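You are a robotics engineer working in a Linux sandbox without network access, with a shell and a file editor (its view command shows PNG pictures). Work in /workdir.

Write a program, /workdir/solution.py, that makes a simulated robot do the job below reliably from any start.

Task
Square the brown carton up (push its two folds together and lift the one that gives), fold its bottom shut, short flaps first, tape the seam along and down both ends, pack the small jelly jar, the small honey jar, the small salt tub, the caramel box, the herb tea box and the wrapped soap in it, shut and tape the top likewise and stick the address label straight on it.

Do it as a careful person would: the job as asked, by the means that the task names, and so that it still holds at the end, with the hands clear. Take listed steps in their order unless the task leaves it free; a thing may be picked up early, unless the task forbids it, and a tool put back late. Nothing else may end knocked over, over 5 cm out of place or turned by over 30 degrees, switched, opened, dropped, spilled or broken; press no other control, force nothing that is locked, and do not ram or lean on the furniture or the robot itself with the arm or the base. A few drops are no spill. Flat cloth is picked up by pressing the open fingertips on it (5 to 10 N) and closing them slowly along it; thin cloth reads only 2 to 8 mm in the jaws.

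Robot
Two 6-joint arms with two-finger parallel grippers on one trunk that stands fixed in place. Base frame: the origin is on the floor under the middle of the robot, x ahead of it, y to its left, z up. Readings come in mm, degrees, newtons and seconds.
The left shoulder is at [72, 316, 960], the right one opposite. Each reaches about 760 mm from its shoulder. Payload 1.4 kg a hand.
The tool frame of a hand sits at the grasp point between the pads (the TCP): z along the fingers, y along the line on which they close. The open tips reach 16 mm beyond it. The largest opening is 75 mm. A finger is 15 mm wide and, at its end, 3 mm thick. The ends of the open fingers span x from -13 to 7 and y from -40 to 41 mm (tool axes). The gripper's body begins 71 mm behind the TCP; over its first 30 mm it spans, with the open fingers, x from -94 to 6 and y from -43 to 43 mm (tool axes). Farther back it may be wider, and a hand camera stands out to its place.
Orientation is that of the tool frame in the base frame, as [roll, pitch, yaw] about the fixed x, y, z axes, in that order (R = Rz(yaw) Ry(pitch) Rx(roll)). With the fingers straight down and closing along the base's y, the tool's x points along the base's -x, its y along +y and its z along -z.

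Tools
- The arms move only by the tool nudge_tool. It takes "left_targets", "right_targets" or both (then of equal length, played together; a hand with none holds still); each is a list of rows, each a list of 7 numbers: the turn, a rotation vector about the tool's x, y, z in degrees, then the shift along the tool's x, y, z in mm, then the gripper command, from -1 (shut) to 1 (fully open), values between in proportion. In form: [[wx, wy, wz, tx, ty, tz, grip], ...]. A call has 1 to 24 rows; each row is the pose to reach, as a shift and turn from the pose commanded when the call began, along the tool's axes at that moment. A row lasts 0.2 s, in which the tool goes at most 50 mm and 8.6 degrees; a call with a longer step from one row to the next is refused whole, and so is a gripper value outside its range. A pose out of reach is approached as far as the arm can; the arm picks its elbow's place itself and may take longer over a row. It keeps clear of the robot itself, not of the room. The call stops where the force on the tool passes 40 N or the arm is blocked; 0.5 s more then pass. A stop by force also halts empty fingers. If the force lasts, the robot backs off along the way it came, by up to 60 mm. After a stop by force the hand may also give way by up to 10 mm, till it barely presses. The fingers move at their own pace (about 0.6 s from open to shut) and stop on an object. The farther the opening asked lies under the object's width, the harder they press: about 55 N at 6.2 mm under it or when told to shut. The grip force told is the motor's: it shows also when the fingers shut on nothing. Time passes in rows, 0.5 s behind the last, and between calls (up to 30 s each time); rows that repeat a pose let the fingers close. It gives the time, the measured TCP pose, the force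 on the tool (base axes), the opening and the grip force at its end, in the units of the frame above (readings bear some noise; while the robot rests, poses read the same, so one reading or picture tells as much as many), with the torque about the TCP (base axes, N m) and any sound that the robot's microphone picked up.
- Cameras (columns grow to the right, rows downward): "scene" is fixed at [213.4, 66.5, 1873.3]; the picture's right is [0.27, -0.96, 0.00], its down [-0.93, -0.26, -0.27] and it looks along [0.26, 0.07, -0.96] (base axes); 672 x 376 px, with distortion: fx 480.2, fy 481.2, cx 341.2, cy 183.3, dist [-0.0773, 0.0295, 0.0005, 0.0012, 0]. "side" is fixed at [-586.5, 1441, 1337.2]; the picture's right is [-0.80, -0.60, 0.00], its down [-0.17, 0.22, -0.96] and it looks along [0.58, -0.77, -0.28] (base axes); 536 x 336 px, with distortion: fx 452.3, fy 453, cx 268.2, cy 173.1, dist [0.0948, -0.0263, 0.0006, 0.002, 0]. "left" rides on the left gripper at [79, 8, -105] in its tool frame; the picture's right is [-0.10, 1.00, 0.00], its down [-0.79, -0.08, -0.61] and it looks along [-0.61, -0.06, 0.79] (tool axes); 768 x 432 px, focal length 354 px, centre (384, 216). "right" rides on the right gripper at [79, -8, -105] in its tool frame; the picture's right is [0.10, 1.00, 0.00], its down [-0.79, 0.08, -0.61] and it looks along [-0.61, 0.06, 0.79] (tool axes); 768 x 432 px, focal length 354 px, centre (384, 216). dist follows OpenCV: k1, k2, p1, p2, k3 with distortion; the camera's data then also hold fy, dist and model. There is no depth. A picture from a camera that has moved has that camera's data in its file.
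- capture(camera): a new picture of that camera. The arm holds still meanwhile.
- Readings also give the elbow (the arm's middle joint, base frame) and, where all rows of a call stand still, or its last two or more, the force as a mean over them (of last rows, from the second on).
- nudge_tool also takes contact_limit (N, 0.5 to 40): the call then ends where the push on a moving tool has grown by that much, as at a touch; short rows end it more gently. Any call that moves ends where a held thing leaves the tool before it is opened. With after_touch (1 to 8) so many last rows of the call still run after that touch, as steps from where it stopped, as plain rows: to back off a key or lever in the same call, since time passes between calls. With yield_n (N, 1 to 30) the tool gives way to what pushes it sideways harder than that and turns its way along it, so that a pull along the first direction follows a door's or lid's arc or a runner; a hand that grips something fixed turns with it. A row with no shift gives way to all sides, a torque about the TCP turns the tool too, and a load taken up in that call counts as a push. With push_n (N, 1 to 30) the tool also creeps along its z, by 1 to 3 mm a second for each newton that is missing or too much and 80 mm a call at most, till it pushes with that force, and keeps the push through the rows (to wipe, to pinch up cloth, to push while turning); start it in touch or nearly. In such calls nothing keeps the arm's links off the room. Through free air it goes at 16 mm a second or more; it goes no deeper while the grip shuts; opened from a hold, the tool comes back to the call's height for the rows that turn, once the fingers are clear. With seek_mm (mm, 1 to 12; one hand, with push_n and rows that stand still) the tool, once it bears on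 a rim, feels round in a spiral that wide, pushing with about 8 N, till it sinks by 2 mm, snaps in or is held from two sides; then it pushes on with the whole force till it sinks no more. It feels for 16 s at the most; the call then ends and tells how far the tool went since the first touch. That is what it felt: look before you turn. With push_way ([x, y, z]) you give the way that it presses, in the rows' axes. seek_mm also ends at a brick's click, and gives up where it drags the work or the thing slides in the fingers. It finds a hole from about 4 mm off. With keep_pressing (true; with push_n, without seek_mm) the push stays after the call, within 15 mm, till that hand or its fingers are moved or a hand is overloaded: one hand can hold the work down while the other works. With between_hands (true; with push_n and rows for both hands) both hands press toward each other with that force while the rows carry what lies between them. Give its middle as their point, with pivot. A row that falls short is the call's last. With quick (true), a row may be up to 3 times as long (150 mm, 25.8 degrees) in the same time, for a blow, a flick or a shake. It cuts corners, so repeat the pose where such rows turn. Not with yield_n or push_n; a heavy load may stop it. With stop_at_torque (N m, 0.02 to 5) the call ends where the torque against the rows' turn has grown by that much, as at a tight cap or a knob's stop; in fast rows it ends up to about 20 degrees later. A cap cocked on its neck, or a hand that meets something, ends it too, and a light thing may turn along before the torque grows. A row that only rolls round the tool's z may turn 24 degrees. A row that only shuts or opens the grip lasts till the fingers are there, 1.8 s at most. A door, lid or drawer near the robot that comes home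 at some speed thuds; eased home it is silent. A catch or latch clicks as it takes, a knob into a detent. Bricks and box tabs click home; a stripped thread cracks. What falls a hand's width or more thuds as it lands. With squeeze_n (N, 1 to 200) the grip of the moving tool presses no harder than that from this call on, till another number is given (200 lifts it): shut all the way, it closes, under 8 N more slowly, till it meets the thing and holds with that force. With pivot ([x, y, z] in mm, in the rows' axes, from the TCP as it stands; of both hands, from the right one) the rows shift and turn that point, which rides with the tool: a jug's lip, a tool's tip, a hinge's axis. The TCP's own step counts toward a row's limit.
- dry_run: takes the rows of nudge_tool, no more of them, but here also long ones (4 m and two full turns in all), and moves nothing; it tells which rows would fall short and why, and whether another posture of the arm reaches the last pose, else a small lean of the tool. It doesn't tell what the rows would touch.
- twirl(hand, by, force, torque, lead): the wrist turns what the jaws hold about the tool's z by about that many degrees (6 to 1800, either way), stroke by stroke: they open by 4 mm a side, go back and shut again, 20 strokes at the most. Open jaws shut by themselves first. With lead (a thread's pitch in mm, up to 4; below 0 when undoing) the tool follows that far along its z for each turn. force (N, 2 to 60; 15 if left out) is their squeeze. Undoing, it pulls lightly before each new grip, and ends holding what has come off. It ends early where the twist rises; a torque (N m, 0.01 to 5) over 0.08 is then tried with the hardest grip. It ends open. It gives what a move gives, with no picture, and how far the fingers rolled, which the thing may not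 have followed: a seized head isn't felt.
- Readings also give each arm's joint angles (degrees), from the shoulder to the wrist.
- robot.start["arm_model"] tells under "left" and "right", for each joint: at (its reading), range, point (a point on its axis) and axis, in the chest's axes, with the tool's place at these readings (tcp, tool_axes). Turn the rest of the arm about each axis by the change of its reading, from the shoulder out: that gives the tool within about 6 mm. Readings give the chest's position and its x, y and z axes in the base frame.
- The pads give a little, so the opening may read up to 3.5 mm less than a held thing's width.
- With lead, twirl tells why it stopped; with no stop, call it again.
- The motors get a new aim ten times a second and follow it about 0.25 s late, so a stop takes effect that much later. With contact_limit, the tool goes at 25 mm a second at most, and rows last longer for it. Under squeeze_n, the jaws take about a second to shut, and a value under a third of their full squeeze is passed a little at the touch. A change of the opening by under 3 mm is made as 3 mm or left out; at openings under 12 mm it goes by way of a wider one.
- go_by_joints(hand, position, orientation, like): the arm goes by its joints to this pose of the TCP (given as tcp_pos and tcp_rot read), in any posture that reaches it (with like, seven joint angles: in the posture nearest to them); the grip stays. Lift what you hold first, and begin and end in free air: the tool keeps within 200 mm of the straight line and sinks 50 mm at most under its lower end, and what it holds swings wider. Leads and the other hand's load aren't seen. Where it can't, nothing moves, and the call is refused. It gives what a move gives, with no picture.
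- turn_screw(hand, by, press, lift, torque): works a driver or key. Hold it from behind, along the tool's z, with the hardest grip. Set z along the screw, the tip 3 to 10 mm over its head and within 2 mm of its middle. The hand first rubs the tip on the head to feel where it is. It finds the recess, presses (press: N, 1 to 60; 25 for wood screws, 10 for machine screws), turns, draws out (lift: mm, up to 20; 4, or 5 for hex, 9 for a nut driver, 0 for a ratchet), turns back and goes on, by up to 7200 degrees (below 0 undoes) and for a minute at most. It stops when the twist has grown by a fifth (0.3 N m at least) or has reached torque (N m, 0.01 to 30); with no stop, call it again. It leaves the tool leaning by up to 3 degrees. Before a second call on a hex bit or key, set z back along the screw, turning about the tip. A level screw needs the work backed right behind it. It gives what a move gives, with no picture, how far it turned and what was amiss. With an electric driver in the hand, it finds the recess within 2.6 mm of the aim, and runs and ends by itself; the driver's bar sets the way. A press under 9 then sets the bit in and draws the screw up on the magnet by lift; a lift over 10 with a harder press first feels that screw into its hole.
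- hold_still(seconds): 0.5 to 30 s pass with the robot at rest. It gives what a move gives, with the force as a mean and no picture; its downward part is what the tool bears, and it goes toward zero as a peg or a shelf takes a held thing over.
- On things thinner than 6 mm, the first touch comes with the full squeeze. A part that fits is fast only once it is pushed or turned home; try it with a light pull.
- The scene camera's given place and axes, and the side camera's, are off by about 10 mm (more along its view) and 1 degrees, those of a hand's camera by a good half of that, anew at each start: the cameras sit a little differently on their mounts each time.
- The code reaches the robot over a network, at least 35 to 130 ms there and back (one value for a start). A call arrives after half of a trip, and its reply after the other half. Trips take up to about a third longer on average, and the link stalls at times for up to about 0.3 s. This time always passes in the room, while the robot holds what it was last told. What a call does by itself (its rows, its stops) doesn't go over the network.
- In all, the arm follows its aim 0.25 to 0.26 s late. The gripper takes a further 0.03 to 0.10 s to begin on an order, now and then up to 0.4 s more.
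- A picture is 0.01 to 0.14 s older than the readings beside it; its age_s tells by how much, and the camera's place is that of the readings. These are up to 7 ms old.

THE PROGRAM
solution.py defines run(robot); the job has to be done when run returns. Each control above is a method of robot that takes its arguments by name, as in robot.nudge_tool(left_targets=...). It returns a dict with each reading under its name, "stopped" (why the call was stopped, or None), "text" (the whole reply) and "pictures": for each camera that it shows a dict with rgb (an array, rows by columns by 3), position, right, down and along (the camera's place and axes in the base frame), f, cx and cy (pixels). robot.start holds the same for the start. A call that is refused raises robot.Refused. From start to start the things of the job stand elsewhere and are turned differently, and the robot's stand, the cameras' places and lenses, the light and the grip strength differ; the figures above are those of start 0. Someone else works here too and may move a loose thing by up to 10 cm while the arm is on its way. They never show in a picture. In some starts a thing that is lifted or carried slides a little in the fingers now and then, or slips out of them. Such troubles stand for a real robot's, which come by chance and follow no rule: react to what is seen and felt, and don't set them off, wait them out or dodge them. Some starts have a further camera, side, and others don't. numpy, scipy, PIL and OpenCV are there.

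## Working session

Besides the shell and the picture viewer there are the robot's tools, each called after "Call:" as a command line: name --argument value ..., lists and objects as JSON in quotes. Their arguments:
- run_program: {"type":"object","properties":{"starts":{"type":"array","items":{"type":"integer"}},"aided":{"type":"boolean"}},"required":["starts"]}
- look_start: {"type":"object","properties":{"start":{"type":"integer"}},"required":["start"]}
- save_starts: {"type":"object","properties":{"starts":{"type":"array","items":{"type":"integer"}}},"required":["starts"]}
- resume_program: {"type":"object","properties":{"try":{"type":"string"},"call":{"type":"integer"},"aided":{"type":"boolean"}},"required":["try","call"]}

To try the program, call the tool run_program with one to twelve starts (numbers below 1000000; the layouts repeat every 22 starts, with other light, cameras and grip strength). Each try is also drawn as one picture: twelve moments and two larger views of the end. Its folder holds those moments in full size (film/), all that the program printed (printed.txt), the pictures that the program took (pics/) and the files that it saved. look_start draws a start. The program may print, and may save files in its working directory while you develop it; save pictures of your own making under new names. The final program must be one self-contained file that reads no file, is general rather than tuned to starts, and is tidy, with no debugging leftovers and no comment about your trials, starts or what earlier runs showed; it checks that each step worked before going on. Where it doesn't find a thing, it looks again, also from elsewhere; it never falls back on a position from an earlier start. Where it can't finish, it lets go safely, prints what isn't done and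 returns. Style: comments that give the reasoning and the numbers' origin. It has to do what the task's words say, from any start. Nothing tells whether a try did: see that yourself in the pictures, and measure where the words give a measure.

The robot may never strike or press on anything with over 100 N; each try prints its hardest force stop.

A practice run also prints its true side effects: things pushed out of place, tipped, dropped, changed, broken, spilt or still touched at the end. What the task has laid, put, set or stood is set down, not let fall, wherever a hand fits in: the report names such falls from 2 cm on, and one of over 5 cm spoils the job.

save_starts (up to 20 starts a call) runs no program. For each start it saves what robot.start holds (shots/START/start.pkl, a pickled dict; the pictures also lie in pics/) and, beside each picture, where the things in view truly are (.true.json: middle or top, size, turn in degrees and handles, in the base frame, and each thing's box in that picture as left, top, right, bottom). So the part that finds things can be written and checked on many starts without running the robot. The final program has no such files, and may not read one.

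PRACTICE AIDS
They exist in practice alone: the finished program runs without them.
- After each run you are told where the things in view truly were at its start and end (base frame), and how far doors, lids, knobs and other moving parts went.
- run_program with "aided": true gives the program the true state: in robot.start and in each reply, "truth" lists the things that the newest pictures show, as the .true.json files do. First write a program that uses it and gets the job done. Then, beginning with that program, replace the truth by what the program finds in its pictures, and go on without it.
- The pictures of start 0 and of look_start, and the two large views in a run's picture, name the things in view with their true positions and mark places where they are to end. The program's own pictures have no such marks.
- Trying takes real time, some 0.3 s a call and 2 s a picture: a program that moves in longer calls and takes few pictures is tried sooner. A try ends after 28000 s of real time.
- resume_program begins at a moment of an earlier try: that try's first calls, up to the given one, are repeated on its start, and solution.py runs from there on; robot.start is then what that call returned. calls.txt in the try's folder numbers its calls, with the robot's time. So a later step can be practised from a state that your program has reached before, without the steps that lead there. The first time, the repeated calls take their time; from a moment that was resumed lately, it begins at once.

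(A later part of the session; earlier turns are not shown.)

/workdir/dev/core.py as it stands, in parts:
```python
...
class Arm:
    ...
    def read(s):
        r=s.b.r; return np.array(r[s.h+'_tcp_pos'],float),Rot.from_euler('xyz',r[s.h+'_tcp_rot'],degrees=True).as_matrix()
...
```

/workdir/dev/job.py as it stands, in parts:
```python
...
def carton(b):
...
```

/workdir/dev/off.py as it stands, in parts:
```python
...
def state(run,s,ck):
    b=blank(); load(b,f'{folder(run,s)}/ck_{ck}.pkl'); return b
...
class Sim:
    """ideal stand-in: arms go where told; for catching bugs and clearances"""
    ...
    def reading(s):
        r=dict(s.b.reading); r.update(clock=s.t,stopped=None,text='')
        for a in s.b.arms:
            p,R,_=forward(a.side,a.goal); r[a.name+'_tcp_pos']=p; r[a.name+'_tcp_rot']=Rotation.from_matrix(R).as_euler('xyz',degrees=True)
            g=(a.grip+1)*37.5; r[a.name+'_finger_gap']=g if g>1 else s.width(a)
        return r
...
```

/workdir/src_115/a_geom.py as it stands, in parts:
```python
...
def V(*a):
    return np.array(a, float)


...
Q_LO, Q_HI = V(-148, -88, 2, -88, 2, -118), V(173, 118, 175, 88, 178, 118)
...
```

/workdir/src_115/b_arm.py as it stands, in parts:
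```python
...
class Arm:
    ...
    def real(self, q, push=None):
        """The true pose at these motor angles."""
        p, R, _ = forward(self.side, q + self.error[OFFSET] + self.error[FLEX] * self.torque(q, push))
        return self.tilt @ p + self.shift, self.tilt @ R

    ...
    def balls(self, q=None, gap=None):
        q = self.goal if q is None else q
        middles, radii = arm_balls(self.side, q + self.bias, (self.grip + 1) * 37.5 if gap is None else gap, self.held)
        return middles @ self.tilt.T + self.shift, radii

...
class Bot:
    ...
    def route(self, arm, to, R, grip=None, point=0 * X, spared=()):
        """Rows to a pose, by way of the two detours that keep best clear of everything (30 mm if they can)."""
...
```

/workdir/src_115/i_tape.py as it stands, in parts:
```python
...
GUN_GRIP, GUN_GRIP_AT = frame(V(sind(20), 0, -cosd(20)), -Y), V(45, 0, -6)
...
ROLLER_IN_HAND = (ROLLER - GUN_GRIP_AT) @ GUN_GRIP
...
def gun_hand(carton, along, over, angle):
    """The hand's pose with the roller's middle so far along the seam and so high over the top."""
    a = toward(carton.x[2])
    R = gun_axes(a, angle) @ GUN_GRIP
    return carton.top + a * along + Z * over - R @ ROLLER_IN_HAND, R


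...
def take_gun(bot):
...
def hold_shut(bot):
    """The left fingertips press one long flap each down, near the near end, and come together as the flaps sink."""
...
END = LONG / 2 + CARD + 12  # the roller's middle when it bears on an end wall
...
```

```bash
cd /workdir; sed -n '252,258p' runs/115_start98/calls.txt | cut -c1-1500; echo; grep -B8 -A4 'left the tool' runs/102_start0/log.txt | cut -c1-260; grep -B3 -A3 'left the tool' runs/115_start98/log.txt | cut -c1-400; grep -l 'left the tool' runs/*_start0/log.txt; cat dev/hooks.py | head -120
```

```text
252 352.8 s nudge_tool
253 355.9 s nudge_tool
254 361.5 s nudge_tool
255 366.1 s nudge_tool
256 367.9 s nudge_tool
257 368.8 s go_by_joints
258 369.9 s nudge_tool

#351 t476 seize_gun<take_gun | r [ 596 -351  730] e[ 3 -2  3] f[-0.3  0.2  0.1] g74
#352 t478 seize_gun<take_gun | r [ 595 -351  728] e[ 2 -2  1] f[-0.1  0.2 -0.1] g22
#353 t480 seize_gun<take_gun | r [ 592 -351  769] e[-1 -1 -3] f[-1.1 -0.5  2.2] g22
#354 t481 lift<take_gun | r [ 591 -351  829] e[-2 -1 -3] f[-1.5 -0.4  2.2] g22
    saw carton [485. -56. -31.  87.  82.  89.  81.  75.] moved 5 sup 0.78/221 sc 0.50 cpu 0.1 err None  c [441, -114, 846] yaw -31.0 tilt 90; cin [480, -48, 891] yaw -31.0 tilt None; fb=90 lb=90 rb=90 ft=-0 lw=88 rw=88
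beside 52.13300807568878 67.19261832969838 [433.2 -24.5 899. ] [ 0.4 -0.3 -0.9]
#357 t484 go<hold_shut | l [430 -25 967] e[-3 -1 -2] f[ 0.1 -0.1 -0.2] g75
#358 t487 hold_shut<tape | l [415 -17 901] e[-17   7   2] f[  3.8  -2.1 -26.6] g44
   ! 360 stopped in row 18 (right hand): the held thing left the tool; the commanded pose is now the measured one heard: thud stopped in row 18 (right hand): the held thing left the tool; the commanded pose is now the measured one
#360 t497 go<tape | r [ 623 -205 1204] e[0 0 0] f[-0.  0.  0.] g0
      dq [ 1.8 -2.9  2.6 -4.8 -0.   6. ]
#361 t499 go<tape | r [ 573  -83 1119] e[-6  4 10] f[ 1.3  0.2 -1.6] g0
      anchored [  0.9  -2.8  -0.3 -13.   -0.   -3. ] 500
beside 52.13300807568878 72.40403338215319 [446.5 -24.2 899. ] [ 0.4 -0.3 -0.9]
#252 t353 go<hold_shut | l [446 -22 969] e[-1  3  0] f[ 0.4 -0.3 -0.6] g75
#253 t356 hold_shut<tape | l [440 -21 903] e[-6  3  4] f[  2.4  -1.6 -24.6] g44
   ! 255 stopped in row 19 (right hand): the held thing left the tool; the commanded pose is now the measured one heard: thud stopped in row 19 (right hand): the held thing left the tool; the commanded pose is now the measured one
#255 t366 go<tape | r [ 631 -201 1219] e[0 0 0] f[ 0.  0. -0.] g0
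      dq [ 0.3 -1.9  1.1 -3.4 -1.5  6.7]
#256 t368 go<tape | r [ 585  -90 1118] e[-4  2  9] f[ 3.5  1.6 -2. ] g0
runs/102_start0/log.txt
# ---------------- dev hooks (never in the final file) ----------------
import pickle,glob,sys,time,os,json,traceback
np.set_printoptions(precision=1,suppress=True,linewidth=200)
_log=open('log.txt','w',buffering=1) if os.path.basename(os.getcwd())[:3].isdigit() else sys.stdout
def LOG(*a): print(*a,file=_log)
DEV={'n':0,'truth':{},'tn':{},'pics':[]}
_call=Bot.call
def _c(self,name,**kw):
    r=_call(self,name,**kw); DEV['n']+=1
    if name=='capture':
        for t in r.get('truth',[]): DEV['truth'][t['name']]=t; DEV['tn'][t['name']]=DEV['n']
        DEV['pics'].append(dict(n=DEV['n'],cam=kw['camera'],pic={k:v for k,v in r['pictures'][kw['camera']].items() if k!='rgb'},r=dict({k:v for k,v in self.reading.items() if k not in('pictures','text','arm_model')},truth=r.get('truth',[])),
            arms={a.name:{k:(np.copy(getattr(a,k)) if k in('lag','error') else getattr(a,k)) for k in('lag','error','load','push','held')} for a in self.arms},scene_error=self.scene_error.copy(),stage=DEV.get('stage'),things=[(type(t).__name__,t.name,getattr(t,'state',None),None if t.x is None else np.copy(t.x)) for t in self.things]))
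    if name=='go_by_joints': a=getattr(self,kw['hand']); LOG('      anchored',((a.joints()-a.goal)/STICTION).round(1),round(r['clock']))
    ex=[l for l in r['text'].split('\n') if any(w in l for w in('heard','leant','out of reach','slip','left the'))]
    if ex and ex[0].endswith('heard: rip') and not r.get('stopped'): LOG('   r rip')
    elif r.get('stopped') or ex: LOG('   !',DEV['n'],r.get('stopped') or '',' '.join(ex).replace('out of reach, approached as far as the arm can','')[:150])
    return r
Bot.call=_c
def _who():
    f=sys._getframe(2); o=[]
    while f and len(o)<2:
        if f.f_code.co_name not in('move','move_both','creep','play','_p','<listcomp>','<dictcomp>','<lambda>'): o.append(f'{f.f_code.co_name}')
        f=f.f_back
    return '<'.join(o)
_play=Bot.play
QUIET=('guide','swing')
def _p(self,plans,**kw):
    clear={a:self.clearance(a,np.array([r[0] for r in pl]),(pl[-1][1]+1)*37.5,self.room+[b for t in self.things if t.x is not None and t.name in('instruction board','label') for b in t.blocks()],True).min() for a,pl in plans.items()}
    ok=_play(self,plans,**kw)
    if _who().startswith('go<'):
        for a in plans:
            d=(a.joints()-a.goal)/STICTION
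            if abs(d).max()>2.5: LOG('      dq',d.round(1))
    if _who().split('<')[0] not in QUIET: LOG(f"#{DEV['n']} t{self.reading['clock']:.0f} {_who()}",*[f"| {a.name[0]} {a.at(TIP).round().astype(int)} e{(a.pose()[0]-a.aim[0]).round().astype(int)} f{a.felt(a.push[1] if a.push is not None else TIP).round(1)} g{a.gap:.0f}"+(f' CLEAR{clear[a]:.0f}' if clear[a]<5 else '') for a in plans])
    elif DEV.get('rolllog',0):
        R=self.right; M=rot(Z,self.carton.x[2]); LOG('   r',DEV['n'],roller(self).round(),'e',((R.at(ROLLER_IN_HAND)-R.aim[0]-R.aim[1]@ROLLER_IN_HAND)@M).round(),'p',(R.pushing@M).round(),'L',((self.left.at(TIP)-self.carton.top)@M).round())
    return ok
Bot.play=_p
NAMES={'herb tea box':'herb tea box','jelly jar':'small jelly jar','salt tub':'small salt tub','caramel box':'caramel box','honey jar':'small honey jar','soap':'wrapped soap','label':'address label','tape gun':'red tape gun'}
def err(t,T):
    u=T.get(NAMES.get(t.name))
    if t.name=='flat carton' and 'brown carton' in T: u=T['brown carton']; return t.x-np.r_[(V(*u['centre'])+toward(u['yaw'])*75)[:2],u['yaw']]
    if u is None or t.x is None: return None
    if t.name=='tape gun': return np.r_[t.x[:2]-u['handles'][0][:2],wrap(t.x[2]-u['yaw'])]
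    if t.name=='label': return np.r_[t.x[:2]-u['centre'][:2],wrap(t.x[2]-u['yaw']-90)]
    return np.r_[t.x[:2]-u['centre'][:2],0 if t.round else wrap(t.x[2]-u['yaw'],90 if 'tea' in t.name else 180)]
def ctruth(fresh=3):
    T={k:t for k,t in DEV['truth'].items() if DEV['tn'][k]>DEV['n']-fresh}; o=''
    for k in ('brown carton','brown carton inside'):
        if k in T: t=T[k]; o+=f" {k[6:7]}{k[13:15]} {[int(v) for v in t.get('centre',t.get('top'))]} yaw {t.get('yaw')} tilt {t.get('tilt')};"
    for k,t in sorted(T.items(),key=lambda kt:kt[0].split()[::-1]):
        if 'now' in t: o+=' '+''.join(w[0] for w in k.split()[2:4])+f"={t['now']:.0f}"
    return o
def st(bot,cam='scene'): bot.call('capture',camera=cam); LOG('      TRUE',ctruth(1))
def save(bot,name):
    robot,bot.robot,r=bot.robot,None,bot.reading; bot.reading=None
    pickle.dump((DEV['n'],r['clock'],r['left_tcp_pos'],r['right_tcp_pos'],DEV['truth']),open(f'ck_{name}.key','wb'))
    arms=[{k:v for k,v in a.__dict__.items() if k!='bot'} for a in bot.arms]
    def flat(v):
        if isinstance(v,Thing): return ('THING',id(v),type(v).__name__,{k:(('FN',x.__name__) if callable(x) else x) for k,x in v.__dict__.items()})
        if isinstance(v,Arm): return ('ARM',v.name)
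        return [flat(x) for x in v] if isinstance(v,list) else v
    pickle.dump((arms,{k:flat(v) for k,v in bot.__dict__.items() if k not in('left','right','arms','robot','reading')}),open(f'ck_{name}.pkl','wb'))
    bot.robot,bot.reading=robot,r; LOG(f'CKPT {name} call {DEV["n"]} t {r["clock"]:.0f}')
def load(bot,f):
    arms,rest_=pickle.load(open(f,'rb')); made={}
    for a,d in zip(bot.arms,arms): a.__dict__.update(d)
    def un(v):
        if isinstance(v,tuple) and len(v) and isinstance(v[0],str):
            if v[0]=='FN': return globals()[v[1]]
            if v[0]=='ARM': return getattr(bot,v[1])
            if v[0]=='THING':
                if v[1] not in made: t=made[v[1]]=object.__new__(globals()[v[2]]); t.__dict__.update({k:un(x) for k,x in v[3].items()})
                return made[v[1]]
        return [un(x) for x in v] if isinstance(v,list) else v
    bot.__dict__.update({k:un(v) for k,v in rest_.items()})
    for t in getattr(bot,'items',[]): t.hold=0.75*t.size[2]
    if not bot.greys: bot.greys={k:[V(95,90,86)] for k in('left','right','scene')}
def restore(bot):
    r=bot.reading
    if r['clock']<1: return None
    for f in sorted(sorted(glob.glob('/workdir/runs/*/ck_*.key'))[::-1],key=lambda f:round(abs(pickle.load(open(f,'rb'))[1]-r['clock']),1)):
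        n,c,l,rr,T=pickle.load(open(f,'rb'))
        if abs(c-r['clock'])<1.5 and norm(V(*l)-r['left_tcp_pos'])<1 and norm(V(*rr)-r['right_tcp_pos'])<1:
            load(bot,f[:-3]+'pkl'); DEV['n']=n; DEV['truth']=T; DEV['tn']={k:-99 for k in T}; LOG('restored',f); return os.path.basename(f)[3:-4]
    raise Exception('no checkpoint')
def stages(robot,steps):
    bot=Bot(robot); at=restore(bot)
    try:
        for name,f in steps:
            if at and name!=at: continue
            at=None; DEV['stage']=name; save(bot,name); f(bot)
        save(bot,'end'); print('DONE',round(bot.reading['clock']))
    except Exception as e:
        LOG('FAILED',DEV['stage'],traceback.format_exc()[-900:] if not isinstance(e,Failed) else e); print('FAILED',DEV['stage'],repr(e)[:200])
    pickle.dump(DEV['pics'],open('pics.pkl','wb'))
def report(bot):
    for t in bot.things:
        e=err(t,DEV['truth']); LOG('   ',t.name,None if t.x is None else t.x.round(),'err',e,round(t.support,2),t.found)

_follow=follow
def follow(bot,thing,*cams):
    t0=time.process_time(); d=_follow(bot,thing,*cams)
    LOG(f'    saw {thing.name} {thing.x.round()} moved {d:.0f} sup {thing.support:.2f}/{thing.found} cpu {time.process_time()-t0:.1f} err',err(thing,DEV['truth']),ctruth(len(cams)) if isinstance(thing,Carton) else ''); return d
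_glance=glance
def glance(bot,*cams):
    x=bot.carton.x; ok=_glance(bot,*cams); t=bot.carton; LOG(f'    glance {t.x.round()} moved {norm(t.x[:2]-x[:2]):.0f} sup {t.support:.2f}/{t.found}',ctruth(len(cams))); return ok
def s_survey(bot):
    survey(bot,look_round(bot)); report(bot); LOG('fence',bot.fence,'edge',bot.edge,bot.scene_error)
def gt(bot):
    bot.call('capture',camera='scene'); g=DEV['truth'].get('red tape gun'); c=bot.carton; _,a,n,_=c.placed(c.x); M=np.c_[a,n,Z]
    LOG('      roller',((bot.right.at(ROLLER_IN_HAND)-c.top)@M).round(),'f',(bot.right.felt(ROLLER_IN_HAND)@M).round(),'gun',groller(g,c,M) if DEV['tn'].get('red tape gun')==DEV['n'] else '',ctruth(1).split('cin')[-1][:62])

def groller(g,c,M):
    h=V(*g['handles'][0]); d=unit(V(*g['centre'])-h); w=unit(np.cross(d@M*V(1,0,1)@M.T,Z)); w=M[:,1]*1.0
    u=rot(w,11)@d; v=rot(w,-90)@u
    return 'true',((h+235*u-33*v-c.top)@M).round().tolist(),g['tilt']

def tt(bot,step):
```

```bash
cd /workdir; export OMP_NUM_THREADS=1; cat > /tmp/a.py <<'E'
exec(open('/workdir/dev/off.py').read())
b=state(115,98,'seal')
b.robot=Sim(b); b.reading=b.robot.reading()
def follow(bot,t,*c): return 0
LOG=lambda *a:None
b.gun.x=V(598,-348,61); b.carton.x[:3]=497,-57,-33
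R=b.right
take_gun(b); hold_shut(b)
rows=b.route(R,*gun_hand(b.carton,END+20,25,65))
for i,r in enumerate(rows):
    p,A=R.real(r[0]); G=A@GUN_GRIP.T; m,rad=R.balls(r[0],24)
    print(i+1,r[0].round(),p.round(),'u',G[:,0].round(2),'v',G[:,1].round(2),'roller',(p+A@ROLLER_IN_HAND).round())
print(Q_LO,Q_HI)
E
python3 /tmp/a.py; sed -n 1,226p src/a_geom.py | grep -n 'def \|^[A-Z_]* =' 
```

```text
1 [-12.  58.  44.  67.  69. 110.] [ 618. -309.  891.] u [0.5 0.9 0. ] v [-0.9  0.5 -0. ] roller [ 742. -162.  897.]
2 [-12.  55.  40.  73.  69. 112.] [ 612. -309.  933.] u [0.5 0.8 0. ] v [-0.8  0.5 -0. ] roller [ 739. -164.  940.]
3 [-11.  53.  41.  71.  68. 105.] [ 614. -301.  945.] u [0.4 0.9 0. ] v [-0.9  0.4 -0.1] roller [ 721. -141.  961.]
4 [-11.  52.  41.  69.  66.  98.] [ 616. -293.  958.] u [0.3 1.  0. ] v [-0.9  0.3 -0.2] roller [ 701. -121.  978.]
5 [-10.  50.  42.  66.  65.  91.] [ 616. -285.  970.] u [0.2 1.  0. ] v [-0.9  0.2 -0.3] roller [ 678. -104.  993.]
6 [-10.  49.  43.  64.  64.  85.] [ 617. -278.  982.] u [0.1 1.  0. ] v [-0.9  0.1 -0.4] roller [ 655.  -90. 1004.]
7 [-9. 48. 43. 62. 63. 78.] [ 616. -272.  994.] u [-0.1  1.  -0. ] v [-0.9 -0.1 -0.5] roller [ 631.  -80. 1011.]
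8 [-9. 46. 44. 60. 62. 71.] [ 616. -266. 1005.] u [-0.2  1.  -0.1] v [-0.8 -0.2 -0.6] roller [ 607.  -73. 1015.]
9 [-8. 45. 45. 57. 61. 64.] [ 615. -260. 1016.] u [-0.3  0.9 -0.1] v [-0.7 -0.3 -0.6] roller [ 584.  -70. 1015.]
10 [-8. 43. 45. 55. 59. 57.] [ 615. -255. 1027.] u [-0.4  0.9 -0.2] v [-0.6 -0.4 -0.7] roller [ 564.  -70. 1012.]
11 [-7. 42. 46. 53. 58. 51.] [ 614. -251. 1038.] u [-0.4  0.8 -0.3] v [-0.5 -0.5 -0.7] roller [ 547.  -73. 1007.]
12 [-7. 41. 47. 51. 57. 44.] [ 614. -247. 1049.] u [-0.5  0.8 -0.4] v [-0.4 -0.6 -0.7] roller [ 532.  -79. 1001.]
13 [-6. 39. 47. 49. 56. 37.] [ 614. -243. 1059.] u [-0.5  0.7 -0.5] v [-0.2 -0.7 -0.7] roller [522. -87. 992.]
14 [-6. 38. 48. 46. 55. 30.] [ 614. -240. 1070.] u [-0.5  0.6 -0.6] v [-0.1 -0.7 -0.7] roller [516. -98. 984.]
15 [-5. 36. 49. 44. 53. 24.] [ 615. -237. 1081.] u [-0.5  0.5 -0.7] v [ 0.  -0.8 -0.6] roller [ 515. -110.  975.]
16 [-5. 35. 49. 42. 52. 17.] [ 615. -234. 1093.] u [-0.5  0.5 -0.8] v [ 0.2 -0.8 -0.6] roller [ 518. -124.  967.]
17 [-4. 34. 50. 40. 51. 10.] [ 616. -231. 1105.] u [-0.4  0.4 -0.8] v [ 0.3 -0.8 -0.5] roller [ 526. -138.  962.]
18 [-4. 32. 51. 37. 50.  3.] [ 617. -228. 1118.] u [-0.3  0.3 -0.9] v [ 0.4 -0.8 -0.4] roller [ 538. -152.  959.]
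19 [-3. 31. 51. 35. 49. -4.] [ 618. -224. 1131.] u [-0.2  0.2 -1. ] v [ 0.5 -0.8 -0.3] roller [ 554. -167.  959.]
20 [ -3.  29.  52.  33.  47. -10.] [ 619. -221. 1145.] u [-0.1  0.1 -1. ] v [ 0.6 -0.8 -0.1] roller [ 573. -181.  962.]
21 [ -3.  28.  53.  31.  46. -17.] [ 620. -218. 1161.] u [ 0.  0. -1.] v [ 0.7 -0.7 -0. ] roller [ 595. -194.  971.]
22 [ -2.  27.  53.  29.  45. -24.] [ 620. -214. 1177.] u [ 0.1 -0.1 -1. ] v [ 0.7 -0.7  0.1] roller [ 619. -205.  984.]
23 [ -2.  25.  54.  26.  44. -31.] [ 620. -210. 1194.] u [ 0.3 -0.1 -1. ] v [ 0.7 -0.6  0.3] roller [ 643. -215. 1002.]
24 [ -1.  24.  54.  24.  43. -37.] [ 619. -206. 1211.] u [ 0.4 -0.2 -0.9] v [ 0.7 -0.6  0.4] roller [ 668. -223. 1025.]
25 [  2.  22.  62.  20.  46. -38.] [ 615. -179. 1187.] u [ 0.4 -0.2 -0.9] v [ 0.7 -0.6  0.4] roller [ 661. -199. 1001.]
26 [  6.  19.  70.  16.  49. -38.] [ 607. -152. 1162.] u [ 0.4 -0.2 -0.9] v [ 0.7 -0.5  0.4] roller [ 651. -177.  976.]
27 [ 10.  17.  77.  11.  52. -38.] [ 596. -127. 1136.] u [ 0.4 -0.2 -0.9] v [ 0.8 -0.5  0.4] roller [ 637. -155.  950.]
28 [ 13.  15.  85.   7.  55. -38.] [ 580. -104. 1110.] u [ 0.3 -0.2 -0.9] v [ 0.8 -0.5  0.4] roller [ 619. -136.  924.]
[-148.  -88.    2.  -88.    2. -118.] [173. 118. 175.  88. 178. 118.]
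13:LEVEL = np.array([1.0, 1.0, 0.0])
14:TABLE = 720.0  # height of the packing table
21:def V(*a):
25:def norm(v):
29:def unit(v):
33:def cosd(a):
37:def sind(a):
41:def wrap(a, period=360):
45:def heading(v):
49:def toward(az):
53:def rv(x):
57:def rot(axis, deg):
61:def rotvec(R):
65:def frame(z, y):
72:def climb(starts, steps, merit):
84:def tool(fwd=0, side=0, spin=0, yaw=0):
89:def leaning(tilt, az, camera):
95:def block(middle, half, axes=np.eye(3)):
99:def block_distance(points, box):
104:def distance(points, blocks):
108:def corners(box):
113:def drum(middle, radius, z0, z1):
123:TCP = V(44, 0, 166.3)  # from the wrist's centre, in tool axes
125:TIP = V(-3, 0, 16)  # the end of the shut fingers
128:def base(side):
132:def forward(side, q):
137:    def ray(elevation):
153:def inverse(side, p, R):
155:    def dot(a, b):
179:def joint_axes(side, q):
184:def lever(side, q, point):
190:def own_weight(side, q):
200:FINGER_ENDS = [0, 1, 2, 9, 10, 11]  # the balls of hand_balls that are meant to touch things
201:HAND_BALLS = 26
204:def hand_balls(side, gap):
216:def arm_balls(side, q, gap, held=None):
```

```bash
cd /workdir; cat src/g_open.py; cat dev/m.py dev/m3.py
```

```text
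# =====================================================================================
# Making room, squaring the carton up and standing it on its top flaps
# =====================================================================================
def fixtures(bot):
    return bot.obstacles(bot.carton, *bot.items)


def flap_grip(carton, side=-1):
    """Where and how the left hand holds the near short flap, or the right hand the right long one.

    It leans along the flap, so that it can do so before and after a quarter turn, and holds so far
    toward one corner that the fingers' flared roots stay clear of the flap at the other.
    """
    flap, off, lean = (1, 43, 35) if side < 0 else (3, 15, 20)
    middle, _, axes = carton.panels(carton.x)[1][flap]
    run, reach, face = axes.T
    return middle + reach * 31 - run * off, frame(-reach * cosd(lean) - run * sind(lean), -side * face)


def flap_way(carton, side):
    """The poses by which the open fingers go onto the flap. Where that is level, they come down in front of it."""
    (grip, R), out = flap_grip(carton, side), carton.placed(carton.x)[3]
    if out[2] > 0.5:
        return [(grip + out * 55, R), (grip, R)]
    return [(grip + out * 32 + Z * height, R) for height in (130, 70, 10)] + [(grip, R)]


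def rate_flap_ways(bot, cartons, blocks):
    ways = [flap_way(carton, -1) for carton in cartons]
    return rate_poses(bot, bot.left, sum(ways, []), 45, blocks).reshape(len(cartons), -1).min(-1)


def rate_poses(bot, arm, poses, gap, blocks):
    """The merit of single poses (TCP, tool axes), where a want of room or reach counts threefold."""
    ps, Rs = (V(*part)[:, None] for part in zip(*poses))
    merit = bot.rate(arm, ps, Rs, gap, blocks, other=((), ()))
    return merit + 2 * np.minimum(merit - 20, 0)


def rate_room(xs, points, blocks, enough):
    gaps = V(*[distance(local(x, points), blocks).min() for x in xs])
    return np.minimum(gaps, enough) + 10 * np.minimum(gaps - 12, 0)


def choose_places(bot):
    """Where the carton stands for each piece of work.

    For taping, the seam has to run at about -32 degrees: then the gun reaches both ends and the left hand still fits
    beside it. Each place is the one near the best for the arms that the board, the feeder and the table's edge leave.
    """
    L, R, blocks = bot.left, bot.right, bot.obstacles(bot.carton, bot.gun, *bot.items)
    xs, bot.places = grid(np.arange(420, 541, 10), np.arange(-155, 41, 10), (-28, -32, -36, -40)), {}
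    free = rate_room(xs, rim(130, 82, 40), blocks[1:], 30) - 0.6 * np.maximum(0, bot.edge + 100 - xs[:, 0])

    def choose(work, best, *ratings):
        merit = free - 0.12 * norm((xs - best) * V(1, 1, 6)) + sum(ratings)
        bot.places[work] = xs[merit.argmax()]

    def rate(arm, pose, gap):
        return rate_poses(bot, arm, map(pose, cartons), gap, blocks)

    for end, state, best in (('bottom', 'on flaps', (470, -45, -32)), ('top', 'upright', (500, -55, -32))):
        cartons = [Carton((*x, 90, 0, 0, 0, 0), state) for x in xs]
        in_the_way = np.maximum(0, 0.08 * xs[:, 1] - xs[:, 2] - 29)  # beyond that line, the left arm is in the gun's way
        choose(end, best, -3 * in_the_way, rate(R, lambda c: gun_hand(c, END + 15, DOWN, 96), 24),
               rate(R, lambda c: gun_hand(c, -END, DOWN, 38), 24), rate(R, first_pinch, 75) * (end == 'bottom'))
        choose('folding ' + end, bot.places[end], rate(L, flap_grip, 20), rate(L, sweep_end, 75))
    choose('packing', (460, 5, -32), rate(L, flap_grip, 20), 0.3 * rate(R, lambda c: flap_grip(c, 1), 20))


def standing_zone(bot):
    """What the carton sweeps as it is swung round at its places."""
    return [block(local(x, 0 * X), (125, 125, 99), rot(Z, turn)) for x in bot.places.values() for turn in (0, 30, 60)]


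def choose_flat_place(bot):
    """Where the sheet is squared up: both hands get at its folds, and then the left one at a flap."""
    L, R, blocks = bot.left, bot.right, fixtures(bot)
    # Fingertips that go down to the table are rated 20 mm over it, and so the feeder counts as that much taller.
    taller = blocks + [(middle + Z * 20, *shape) for middle, *shape in bot.label.blocks()]

    def merit(xs):
        total = rate_room(xs, np.r_[rim(185, 127, 10), rim(140, 90, 10)], blocks[1:], 25)
        total -= 0.06 * norm((xs - V(470, -70, -98)) * V(1, 1, 3)) + np.maximum(0, bot.edge + 70 + 185 * abs(cosd(xs[:, 2])) - xs[:, 0])
        for arm, A, at, gap, weight in ((L, tool(5, -35), (-205, 0, 25), 0, 2), (R, tool(5), (205, 0, 25), 0, 1),
                                        (R, tool(25, -10), (10, 0, 142), 0, 1), (R, tool(22, 35), (-70, 0, 125), 75, 1)):
            poses = [(local(x, at + rot(Z, 90) @ A @ -TIP), rot(Z, x[2] + 90) @ A) for x in xs]
            total += weight * rate_poses(bot, arm, poses, gap, taller)
        tubes = [Carton((*local(x, -75 * X)[:2], x[2] + 3, 90, 0, 0, 0, 0), 'lying') for x in xs]
        return total + 1.5 * rate_flap_ways(bot, tubes, blocks)

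    xs = grid(np.arange(420, 541, 15), np.arange(-125, 41, 15), (-114, -106, -98, -90, -82))
    bot.flat_place = climb(xs[merit(xs).argsort()[-3:]], (6, 6, 3), merit)[0]


def drag_way(bot):
    """Poses of the sheet from where it lies to its place, bent round what stands in the way."""
    t, blocks = np.linspace(0, 1, 9)[:, None], fixtures(bot)[1:]
    straight = bot.carton.x + (bot.flat_place - bot.carton.x) * t

    def merit(bend):
        room = V(*[distance(local(x, rim(185, 127, 10)), blocks).min() for x in straight + 4 * t * (1 - t) * bend])
        return np.minimum(room, 15).sum() - 0.1 * norm(bend * V(1, 1, 3))

    return straight + 4 * t * (1 - t) * max(grid((-50, -25, 0, 25), (-40, 0, 40), (-10, 0, 10)), key=merit)


def work_zone(bot, way):
    """Where no goods may stand: the sheet's way, the hands at its folds, and the carton as it is swung round."""
    zone = [block(local(x, 0 * X), (190, 132, 99), rot(Z, x[2])) for x in way]
    zone.append(block(local(bot.flat_place, (-35, 0, 0)), (265, 135, 99), rot(Z, bot.flat_place[2])))
    zone.append(block(local(bot.flat_place, (-185, -200, 0)), (55, 100, 99), rot(Z, bot.flat_place[2])))
    return zone + standing_zone(bot)


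def make_room(bot):
    zone = work_zone(bot, drag_way(bot))
    for _ in range(12):
        items = [item for item in bot.items for gap in [distance(item.p, zone)]
                 if gap < 30 and distance(free_spot(bot, item, zone), zone) > gap + 8]
        if not items:
            return
        set_aside(bot, easiest(bot, items), zone)


def tow(bot, way, spots, press, pull):
    """Slides the carton through nine poses under two fingertips, which press and pull with these forces on its spots."""
    paths = V(*[local(x, spots) for x in way]).swapaxes(0, 1)
    for arm, path in zip(bot.arms, paths):
        Rs = V(*[tool(ahead, 12 * arm.side, yaw=yaw * arm.side) for ahead in range(0, 50, 10) for yaw in (0, 20)])
        merit = bot.rate(arm, path[None] - (Rs @ TIP)[:, None], Rs[:, None], 0, fixtures(bot)) - 10 * Rs[:, 0, 2]
        bot.go(arm, path[0] + Z * 50, Rs[merit.argmax()], -1, point=TIP)
    if follow(bot, bot.carton, None, *bot.arms) > 25:
        return
    bot.move_both(*[(path[0] + Z * 5,) for path in paths], point=TIP, step=20)
    bot.move_both(*[(path[0], None, None, -press * Z) for path in paths], point=TIP, rows=2)
    for i in (*range(1, 9), 8, 8):
        ahead = unit(paths[:, i] - paths[:, i - 1] + 1e-6)
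        lag = ((paths[:, i] - [arm.at(TIP) for arm in bot.arms]) * ahead).sum(1).mean()
        pulls = ahead * pull * (i < 8 or lag > 8)
        bot.play({arm: arm.steer((path[i], None, None, along - press * Z), most=press + 4, rows=2, rolling=True, slack=4)
                  for arm, path, along in zip(bot.arms, paths, pulls)})
    bot.move_both(*[(arm.at(TIP), None, None, -Z) for arm in bot.arms], point=TIP, rows=2)
    bot.move_both(*[(path[-1] + Z * 70, None, None, 0 * X) for path in paths], point=TIP, rows=4)
    bot.carton.x[:3] = (way[0] + 3 * way[-1]) / 4


def drag(bot):
    """Slides the sheet to its place. The table holds it back with 0.3 of what bears on it."""
    for enough in (22, 22, 30, 45, 60):
        watch(bot, *bot.arms)
        follow(bot, bot.carton, None, *bot.arms)
        if norm((bot.carton.x - bot.flat_place) * V(1, 1, 3)) < enough:
            return
        make_room(bot)
        tow(bot, drag_way(bot), V((-85, -25, 12), (85, -25, 13)), 5, 1.6)
    raise Failed('the flat carton could not be slid into reach')


def shift_parcel(bot, place):
    """Slides the full, taped carton toward this place, which takes 10 N. The fingertips bear beyond the ends of the label."""
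    carton, height = bot.carton, bot.carton.top[2] - TABLE
    tow(bot, np.linspace(carton.x[:3], place, 9), V((-85, 25, height), (80, -25, height)), 8, 4.5)
    watch(bot, *bot.arms)
    follow(bot, carton, None, *bot.arms)


CAP = V(-3, -10, 2)  # where a corner of the carton sits between the open fingers


def open_tube(bot, most):
    """Pushes the folds together and lifts the right one, which gives, up and over. Tells whether it gave.

    The folds are round and only give when the left finger bears low on its fold and the right one high.
    The left finger is the stop; the right one pushes along the diagonal, ever less as the tube opens.
    """
    L, R, sheet = bot.left, bot.right, bot.carton
    for _ in range(3):
        a, yaw = toward(sheet.x[2]), sheet.x[2] + 90
        stop = sheet.p - a * 185
        bot.go(L, stop - a * 22 + Z * 50, tool(5, -35, yaw=yaw), -1, point=TIP)
        bot.go(R, stop + a * 392 + Z * 50, tool(5, yaw=yaw), -1, point=TIP)
        if follow(bot, sheet, None, L, R) < 8:
            break
    a = toward(sheet.x[2])
    stop = sheet.p - a * 185

    def corner(angle):
        return stop + a * (LONG + SHORT * cosd(angle)) + Z * (CARD + SHORT * sind(angle))

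    def push(angle, force, offset, left_axes=None, right_axes=None, point=TIP):
        diagonal = unit(stop - corner(angle)) * force
        return bot.play({L: L.plan([(None, left_axes, None, -diagonal * LEVEL - Z)], TIP, rows=4),
                         R: R.plan([(corner(angle) + offset, right_axes, None, diagonal)], point, rows=4)})

    def raise_fold(angle, force):
        ran = push(angle, force, 4 * a - 10 * Z, tool(5, -max(35, angle - 62), yaw=yaw), tool(5 + angle / 5, -angle / 10, yaw=yaw))
        return ran and abs(norm(L.at(TIP) - R.at(TIP)) - norm(corner(angle) - stop) - 6) < 20

    bot.move_both((stop - a * 15 + Z * 5,), (stop + a * 385 + Z * 2,), point=TIP, rows=3)
    if max(L.behind, R.behind) > 9:  # a hand stands on something, from which the sheet has to move away
        bot.flat_place += a * 30 * np.sign(L.behind - R.behind)
        lift(bot, L, R)
        return False
    bot.move_both((stop - a * 3 + Z * 5, None, None, 3 * a - 2 * Z),
                  (stop + a * 373 + Z * 2, None, None, -3 * a - Z), point=TIP, rows=3)
    bot.move_both((None, None, None, 12 * a - 3 * Z), (None, None, None, -12 * a - Z), point=TIP, rows=3)
    bot.move(R, stop + a * 373 + Z * 25, force=-12 * a, point=TIP, rows=3)
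    if not (all(bot.move_both((None, None, None, force * a - 3 * Z), (None, None, None, -force * a), point=TIP, rows=2)
                for force in np.linspace(12, most, 4)[1:])
            and all(raise_fold(*step) for step in ((13, 18), (22, 14), (32, 12), (45, 9), (60, 7)))):
        bot.move_both(*[(arm.at(TIP), None, None, 0 * X) for arm in bot.arms], point=TIP, rows=4)
        lift(bot, L, R)
        return False
    for step in ((75, 5), (90, 4), (100, 3)):
        raise_fold(*step)
    # The card springs back to about 50 degrees. From there the open fingers cap the corner and press it right over.
    bot.play({R: R.plan([(corner(angle) + 4 * a - 10 * Z, None, None, 0 * X) for angle in (85, 70, 55, 40)]
                        + [(corner(40) + 30 * a + 40 * Z,)], TIP, step=15)})
    bot.move(R, corner(48) + 30 * a + 40 * Z, tool(15, 35, yaw=yaw), 1, point=CAP)
    bot.move(R, corner(48) + 4 * a + 4 * Z, point=CAP, step=15)
    for angle, force in ((60, 5), (75, 4), (90, 3)):
        push(angle, force, 4 * a + 4 * Z, point=CAP)
    bot.play({L: L.plan([(None, None, None, a - Z)], TIP, rows=4),
              R: R.plan([(corner(105) + 4 * a + 4 * Z, None, None, -a - 7 * Z)], CAP, rows=4)})
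    clear = stop - a * 90 + Z * 130
    bot.move(L, clear, L.reaching(tool(5, -30, yaw=yaw), clear, point=TIP), force=0 * X, point=TIP)
    bot.play({R: R.plan([(corner(angle) + 4 * a + 4 * Z, tool(22, 35, yaw=yaw), None, -8 * Z) for angle in (120, 135)],
                        CAP, step=10)})
    bot.call('hold_still', seconds=15)  # the creases take a set with time
    bot.play({R: R.plan([(corner(angle) + 4 * a + 4 * Z, None, None, 0 * X) for angle in (120, 105, 90)]
                        + [(corner(85) + 50 * a + 60 * Z,)], CAP, step=10)})
    recognise(bot, Carton((*(stop + a * (LONG / 2 + 12))[:2], sheet.x[2], 80, 0, 0, 0, 0), 'lying'), sheet)
    return bot.carton is not sheet


def square_up(bot):
    choose_places(bot)
    make_gun_handy(bot)
    choose_flat_place(bot)
    LOG('places', bot.flat_place, *bot.places.values(), bot.gun.x.round(), bot.gun_home)  #D
    for most in (24, 22, 26, 24, 26):  # newtons; the creases differ, and much more counts as a blocked arm
        drag(bot)
        if open_tube(bot, most):
            return
    raise Failed('the carton did not open')


def seize_flap(bot, arm):
    carton = bot.carton
    watch(bot, bot.other(arm), where=ASIDE)
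    for gap in (45, 70, 70):  # a flap that is missed may have been bent
        hover(bot, carton, lambda: {arm: (*flap_way(carton, arm.side)[0], opening(gap), 0 * X)}, [bot.other(arm)])
        *way, grip = flap_way(carton, arm.side)
        if bot.play({arm: arm.plan(way)}) and bot.move(arm, *grip, step=12):
            bot.play({arm: arm.plan([(None, None, -1)])}, squeeze_n=200)
            if 1 < arm.gap < 8:
                return
        let_go(bot, arm)
    raise Failed('the flap was missed')


def let_go(bot, arm):
    """Opens the fingers on a flap and draws them off it."""
    bot.move(arm, grip=0, force=0 * X)
    clear = arm.aim[0] + bot.carton.placed(bot.carton.x)[3] * 50
    bot.move(arm, clear, arm.reaching(arm.aim[1], clear), step=25)


def stand(bot, arm, place, state):
    """The hand takes a flap and swings the carton to this place, with the flaps at work on top. It keeps its hold."""
    seize_flap(bot, arm)
    carton = bot.carton
    (grip, R), middle = flap_grip(carton, arm.side), carton.placed(carton.x)[0]
    arm.load = 1.2, R.T @ (middle - grip)
    goal = Carton(np.r_[place, carton.x[3:]], state)
    turn, ways = rotvec(flap_grip(goal, arm.side)[1] @ R.T), []
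    end, bulk = goal.placed(goal.x)[0], np.concatenate(carton.parts(carton.x)) - middle
    for t in np.linspace(0, 1, 6):
        T = rv(turn * t)
        p = (middle + (end - middle) * t) * LEVEL + Z * (TABLE + 25 - 15 * t - (bulk @ T[2]).min())
        ways.append((p + T @ (grip - middle), T @ R))
    swung = bot.play({arm: arm.plan(ways, step=25, turn=5)})
    arm.load = None
    if swung and arm.gap > 1:
        bot.move(arm, end + T @ (grip - middle) - Z * 3, step=8)
        bot.move(arm, *arm.pose())  # wherever it has come down, the hand neither carries nor presses it
        bot.things[0] = bot.carton = goal
        return True
    bot.move(arm, grip=0)
    bot.move(arm, arm.aim[0] - arm.aim[1][:, 2] * 45, step=15)
    recognise(bot, carton, goal)
    return False


def push_off(bot):
    """Where the lying carton leaves the left hand no room before the robot's body, its left end is pushed ahead."""
    L, carton = bot.left, bot.carton
    for _ in range(3):
        q = L.reach(*(V(*part) for part in zip(*flap_way(carton, -1))))[0]
        lack = 12 - (distance(L.balls(q, 45)[0], bot.room[:1]) - L.balls(q, 45)[1]).min()
        if lack < 4:
            return
        middle, a, _, out = carton.placed(carton.x)
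        edge = middle - a * 90 + out * (RIM['n'] + FLAP) + Z * (HALF - 10)  # of the upper long flap
        bot.go(L, edge + out * 25 + Z * 50, tool(15), -1, point=TIP)
        bot.move(L, edge + out * 25, point=TIP, step=25)
        bot.creep(L, [(edge + out * (6 - (lack + 6) * t), None, None, 0 * X) for t in (0, .5, 1, 1)], most=4)
        bot.play({L: L.plan([(edge + out * 25, None, None, 0 * X), (edge + out * 25 + Z * 90,)], TIP)})
        follow(bot, carton, None, *bot.arms)


def stand_on_flaps(bot):
    """Ends with the near flap in the left hand. Folding turns the carton by about 4 degrees, which is allowed for."""
    place = bot.places['folding bottom'] - 4 * Z
    for _ in range(3):
        if bot.carton.state != 'lying':
            return slide(bot, place)
        push_off(bot)
        if stand(bot, bot.left, place, 'on flaps'):
            return
    raise Failed('the carton could not be stood up')


def slide(bot, place):
    """The left hand takes the near flap and slides the carton to this place, which takes up to 5 N when it is full."""
    L, carton = bot.left, bot.carton
    seize_flap(bot, L)
    for _ in range(4):
        change = place - carton.x[:3]
        if norm(change * V(1, 1, 4)) < 20:
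            return
        (p, R), middle = L.pose(), carton.p
        bot.creep(L, [(middle + change * LEVEL * t + T @ (p - middle), T @ R, None, 0 * X)
                      for t in np.linspace(0, 1, 3 + int(norm(change * V(1, 1, 4)) / 15))[1:]
                      for T in [rot(Z, change[2] * t)]], 0 * X, most=8, rows=2)
        bot.move(L, *L.pose(), force=0 * X)
        carton.x[:3] = place
        follow(bot, carton, None, bot.right)
def s_long(bot):
    fold_long(bot)
def s_home(bot):
    return_gun(bot); rest(bot)
def s_open(bot):
    square_up(bot)
DEV["rolllog"]=1
DSTEPS=[('survey',s_survey),('open',square_up),('stand',stand_on_flaps),
 ('fold',fold_short),('long',s_long),('seal',lambda b:seal(b,b.places['bottom'])),('turn',turn_over),('pack',pack),
 ('slide',lambda b:slide(b,b.places['folding top']-4*Z)),('fold2',fold_short),('long2',s_long),('seal2',lambda b:seal(b,b.places['top'])),('label',stick_label),('home',s_home)]
def run(robot): stages(robot,DSTEPS)
def s_long(bot):
    fold_long(bot); check_fold(bot); st(bot); raise Failed('ok stop')
def s_slide(bot):
    slide(bot,bot.places['folding top']-4*Z); raise Failed('ok stop')
DEV["rolllog"]=1
DSTEPS=[('survey',s_survey),('open',square_up),('stand',stand_on_flaps),
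 ('fold',fold_short),('long',s_long),('pack',pack),
 ('slide',s_slide),('fold2',fold_short),('long2',s_long)]
def run(robot): stages(robot,DSTEPS)
```

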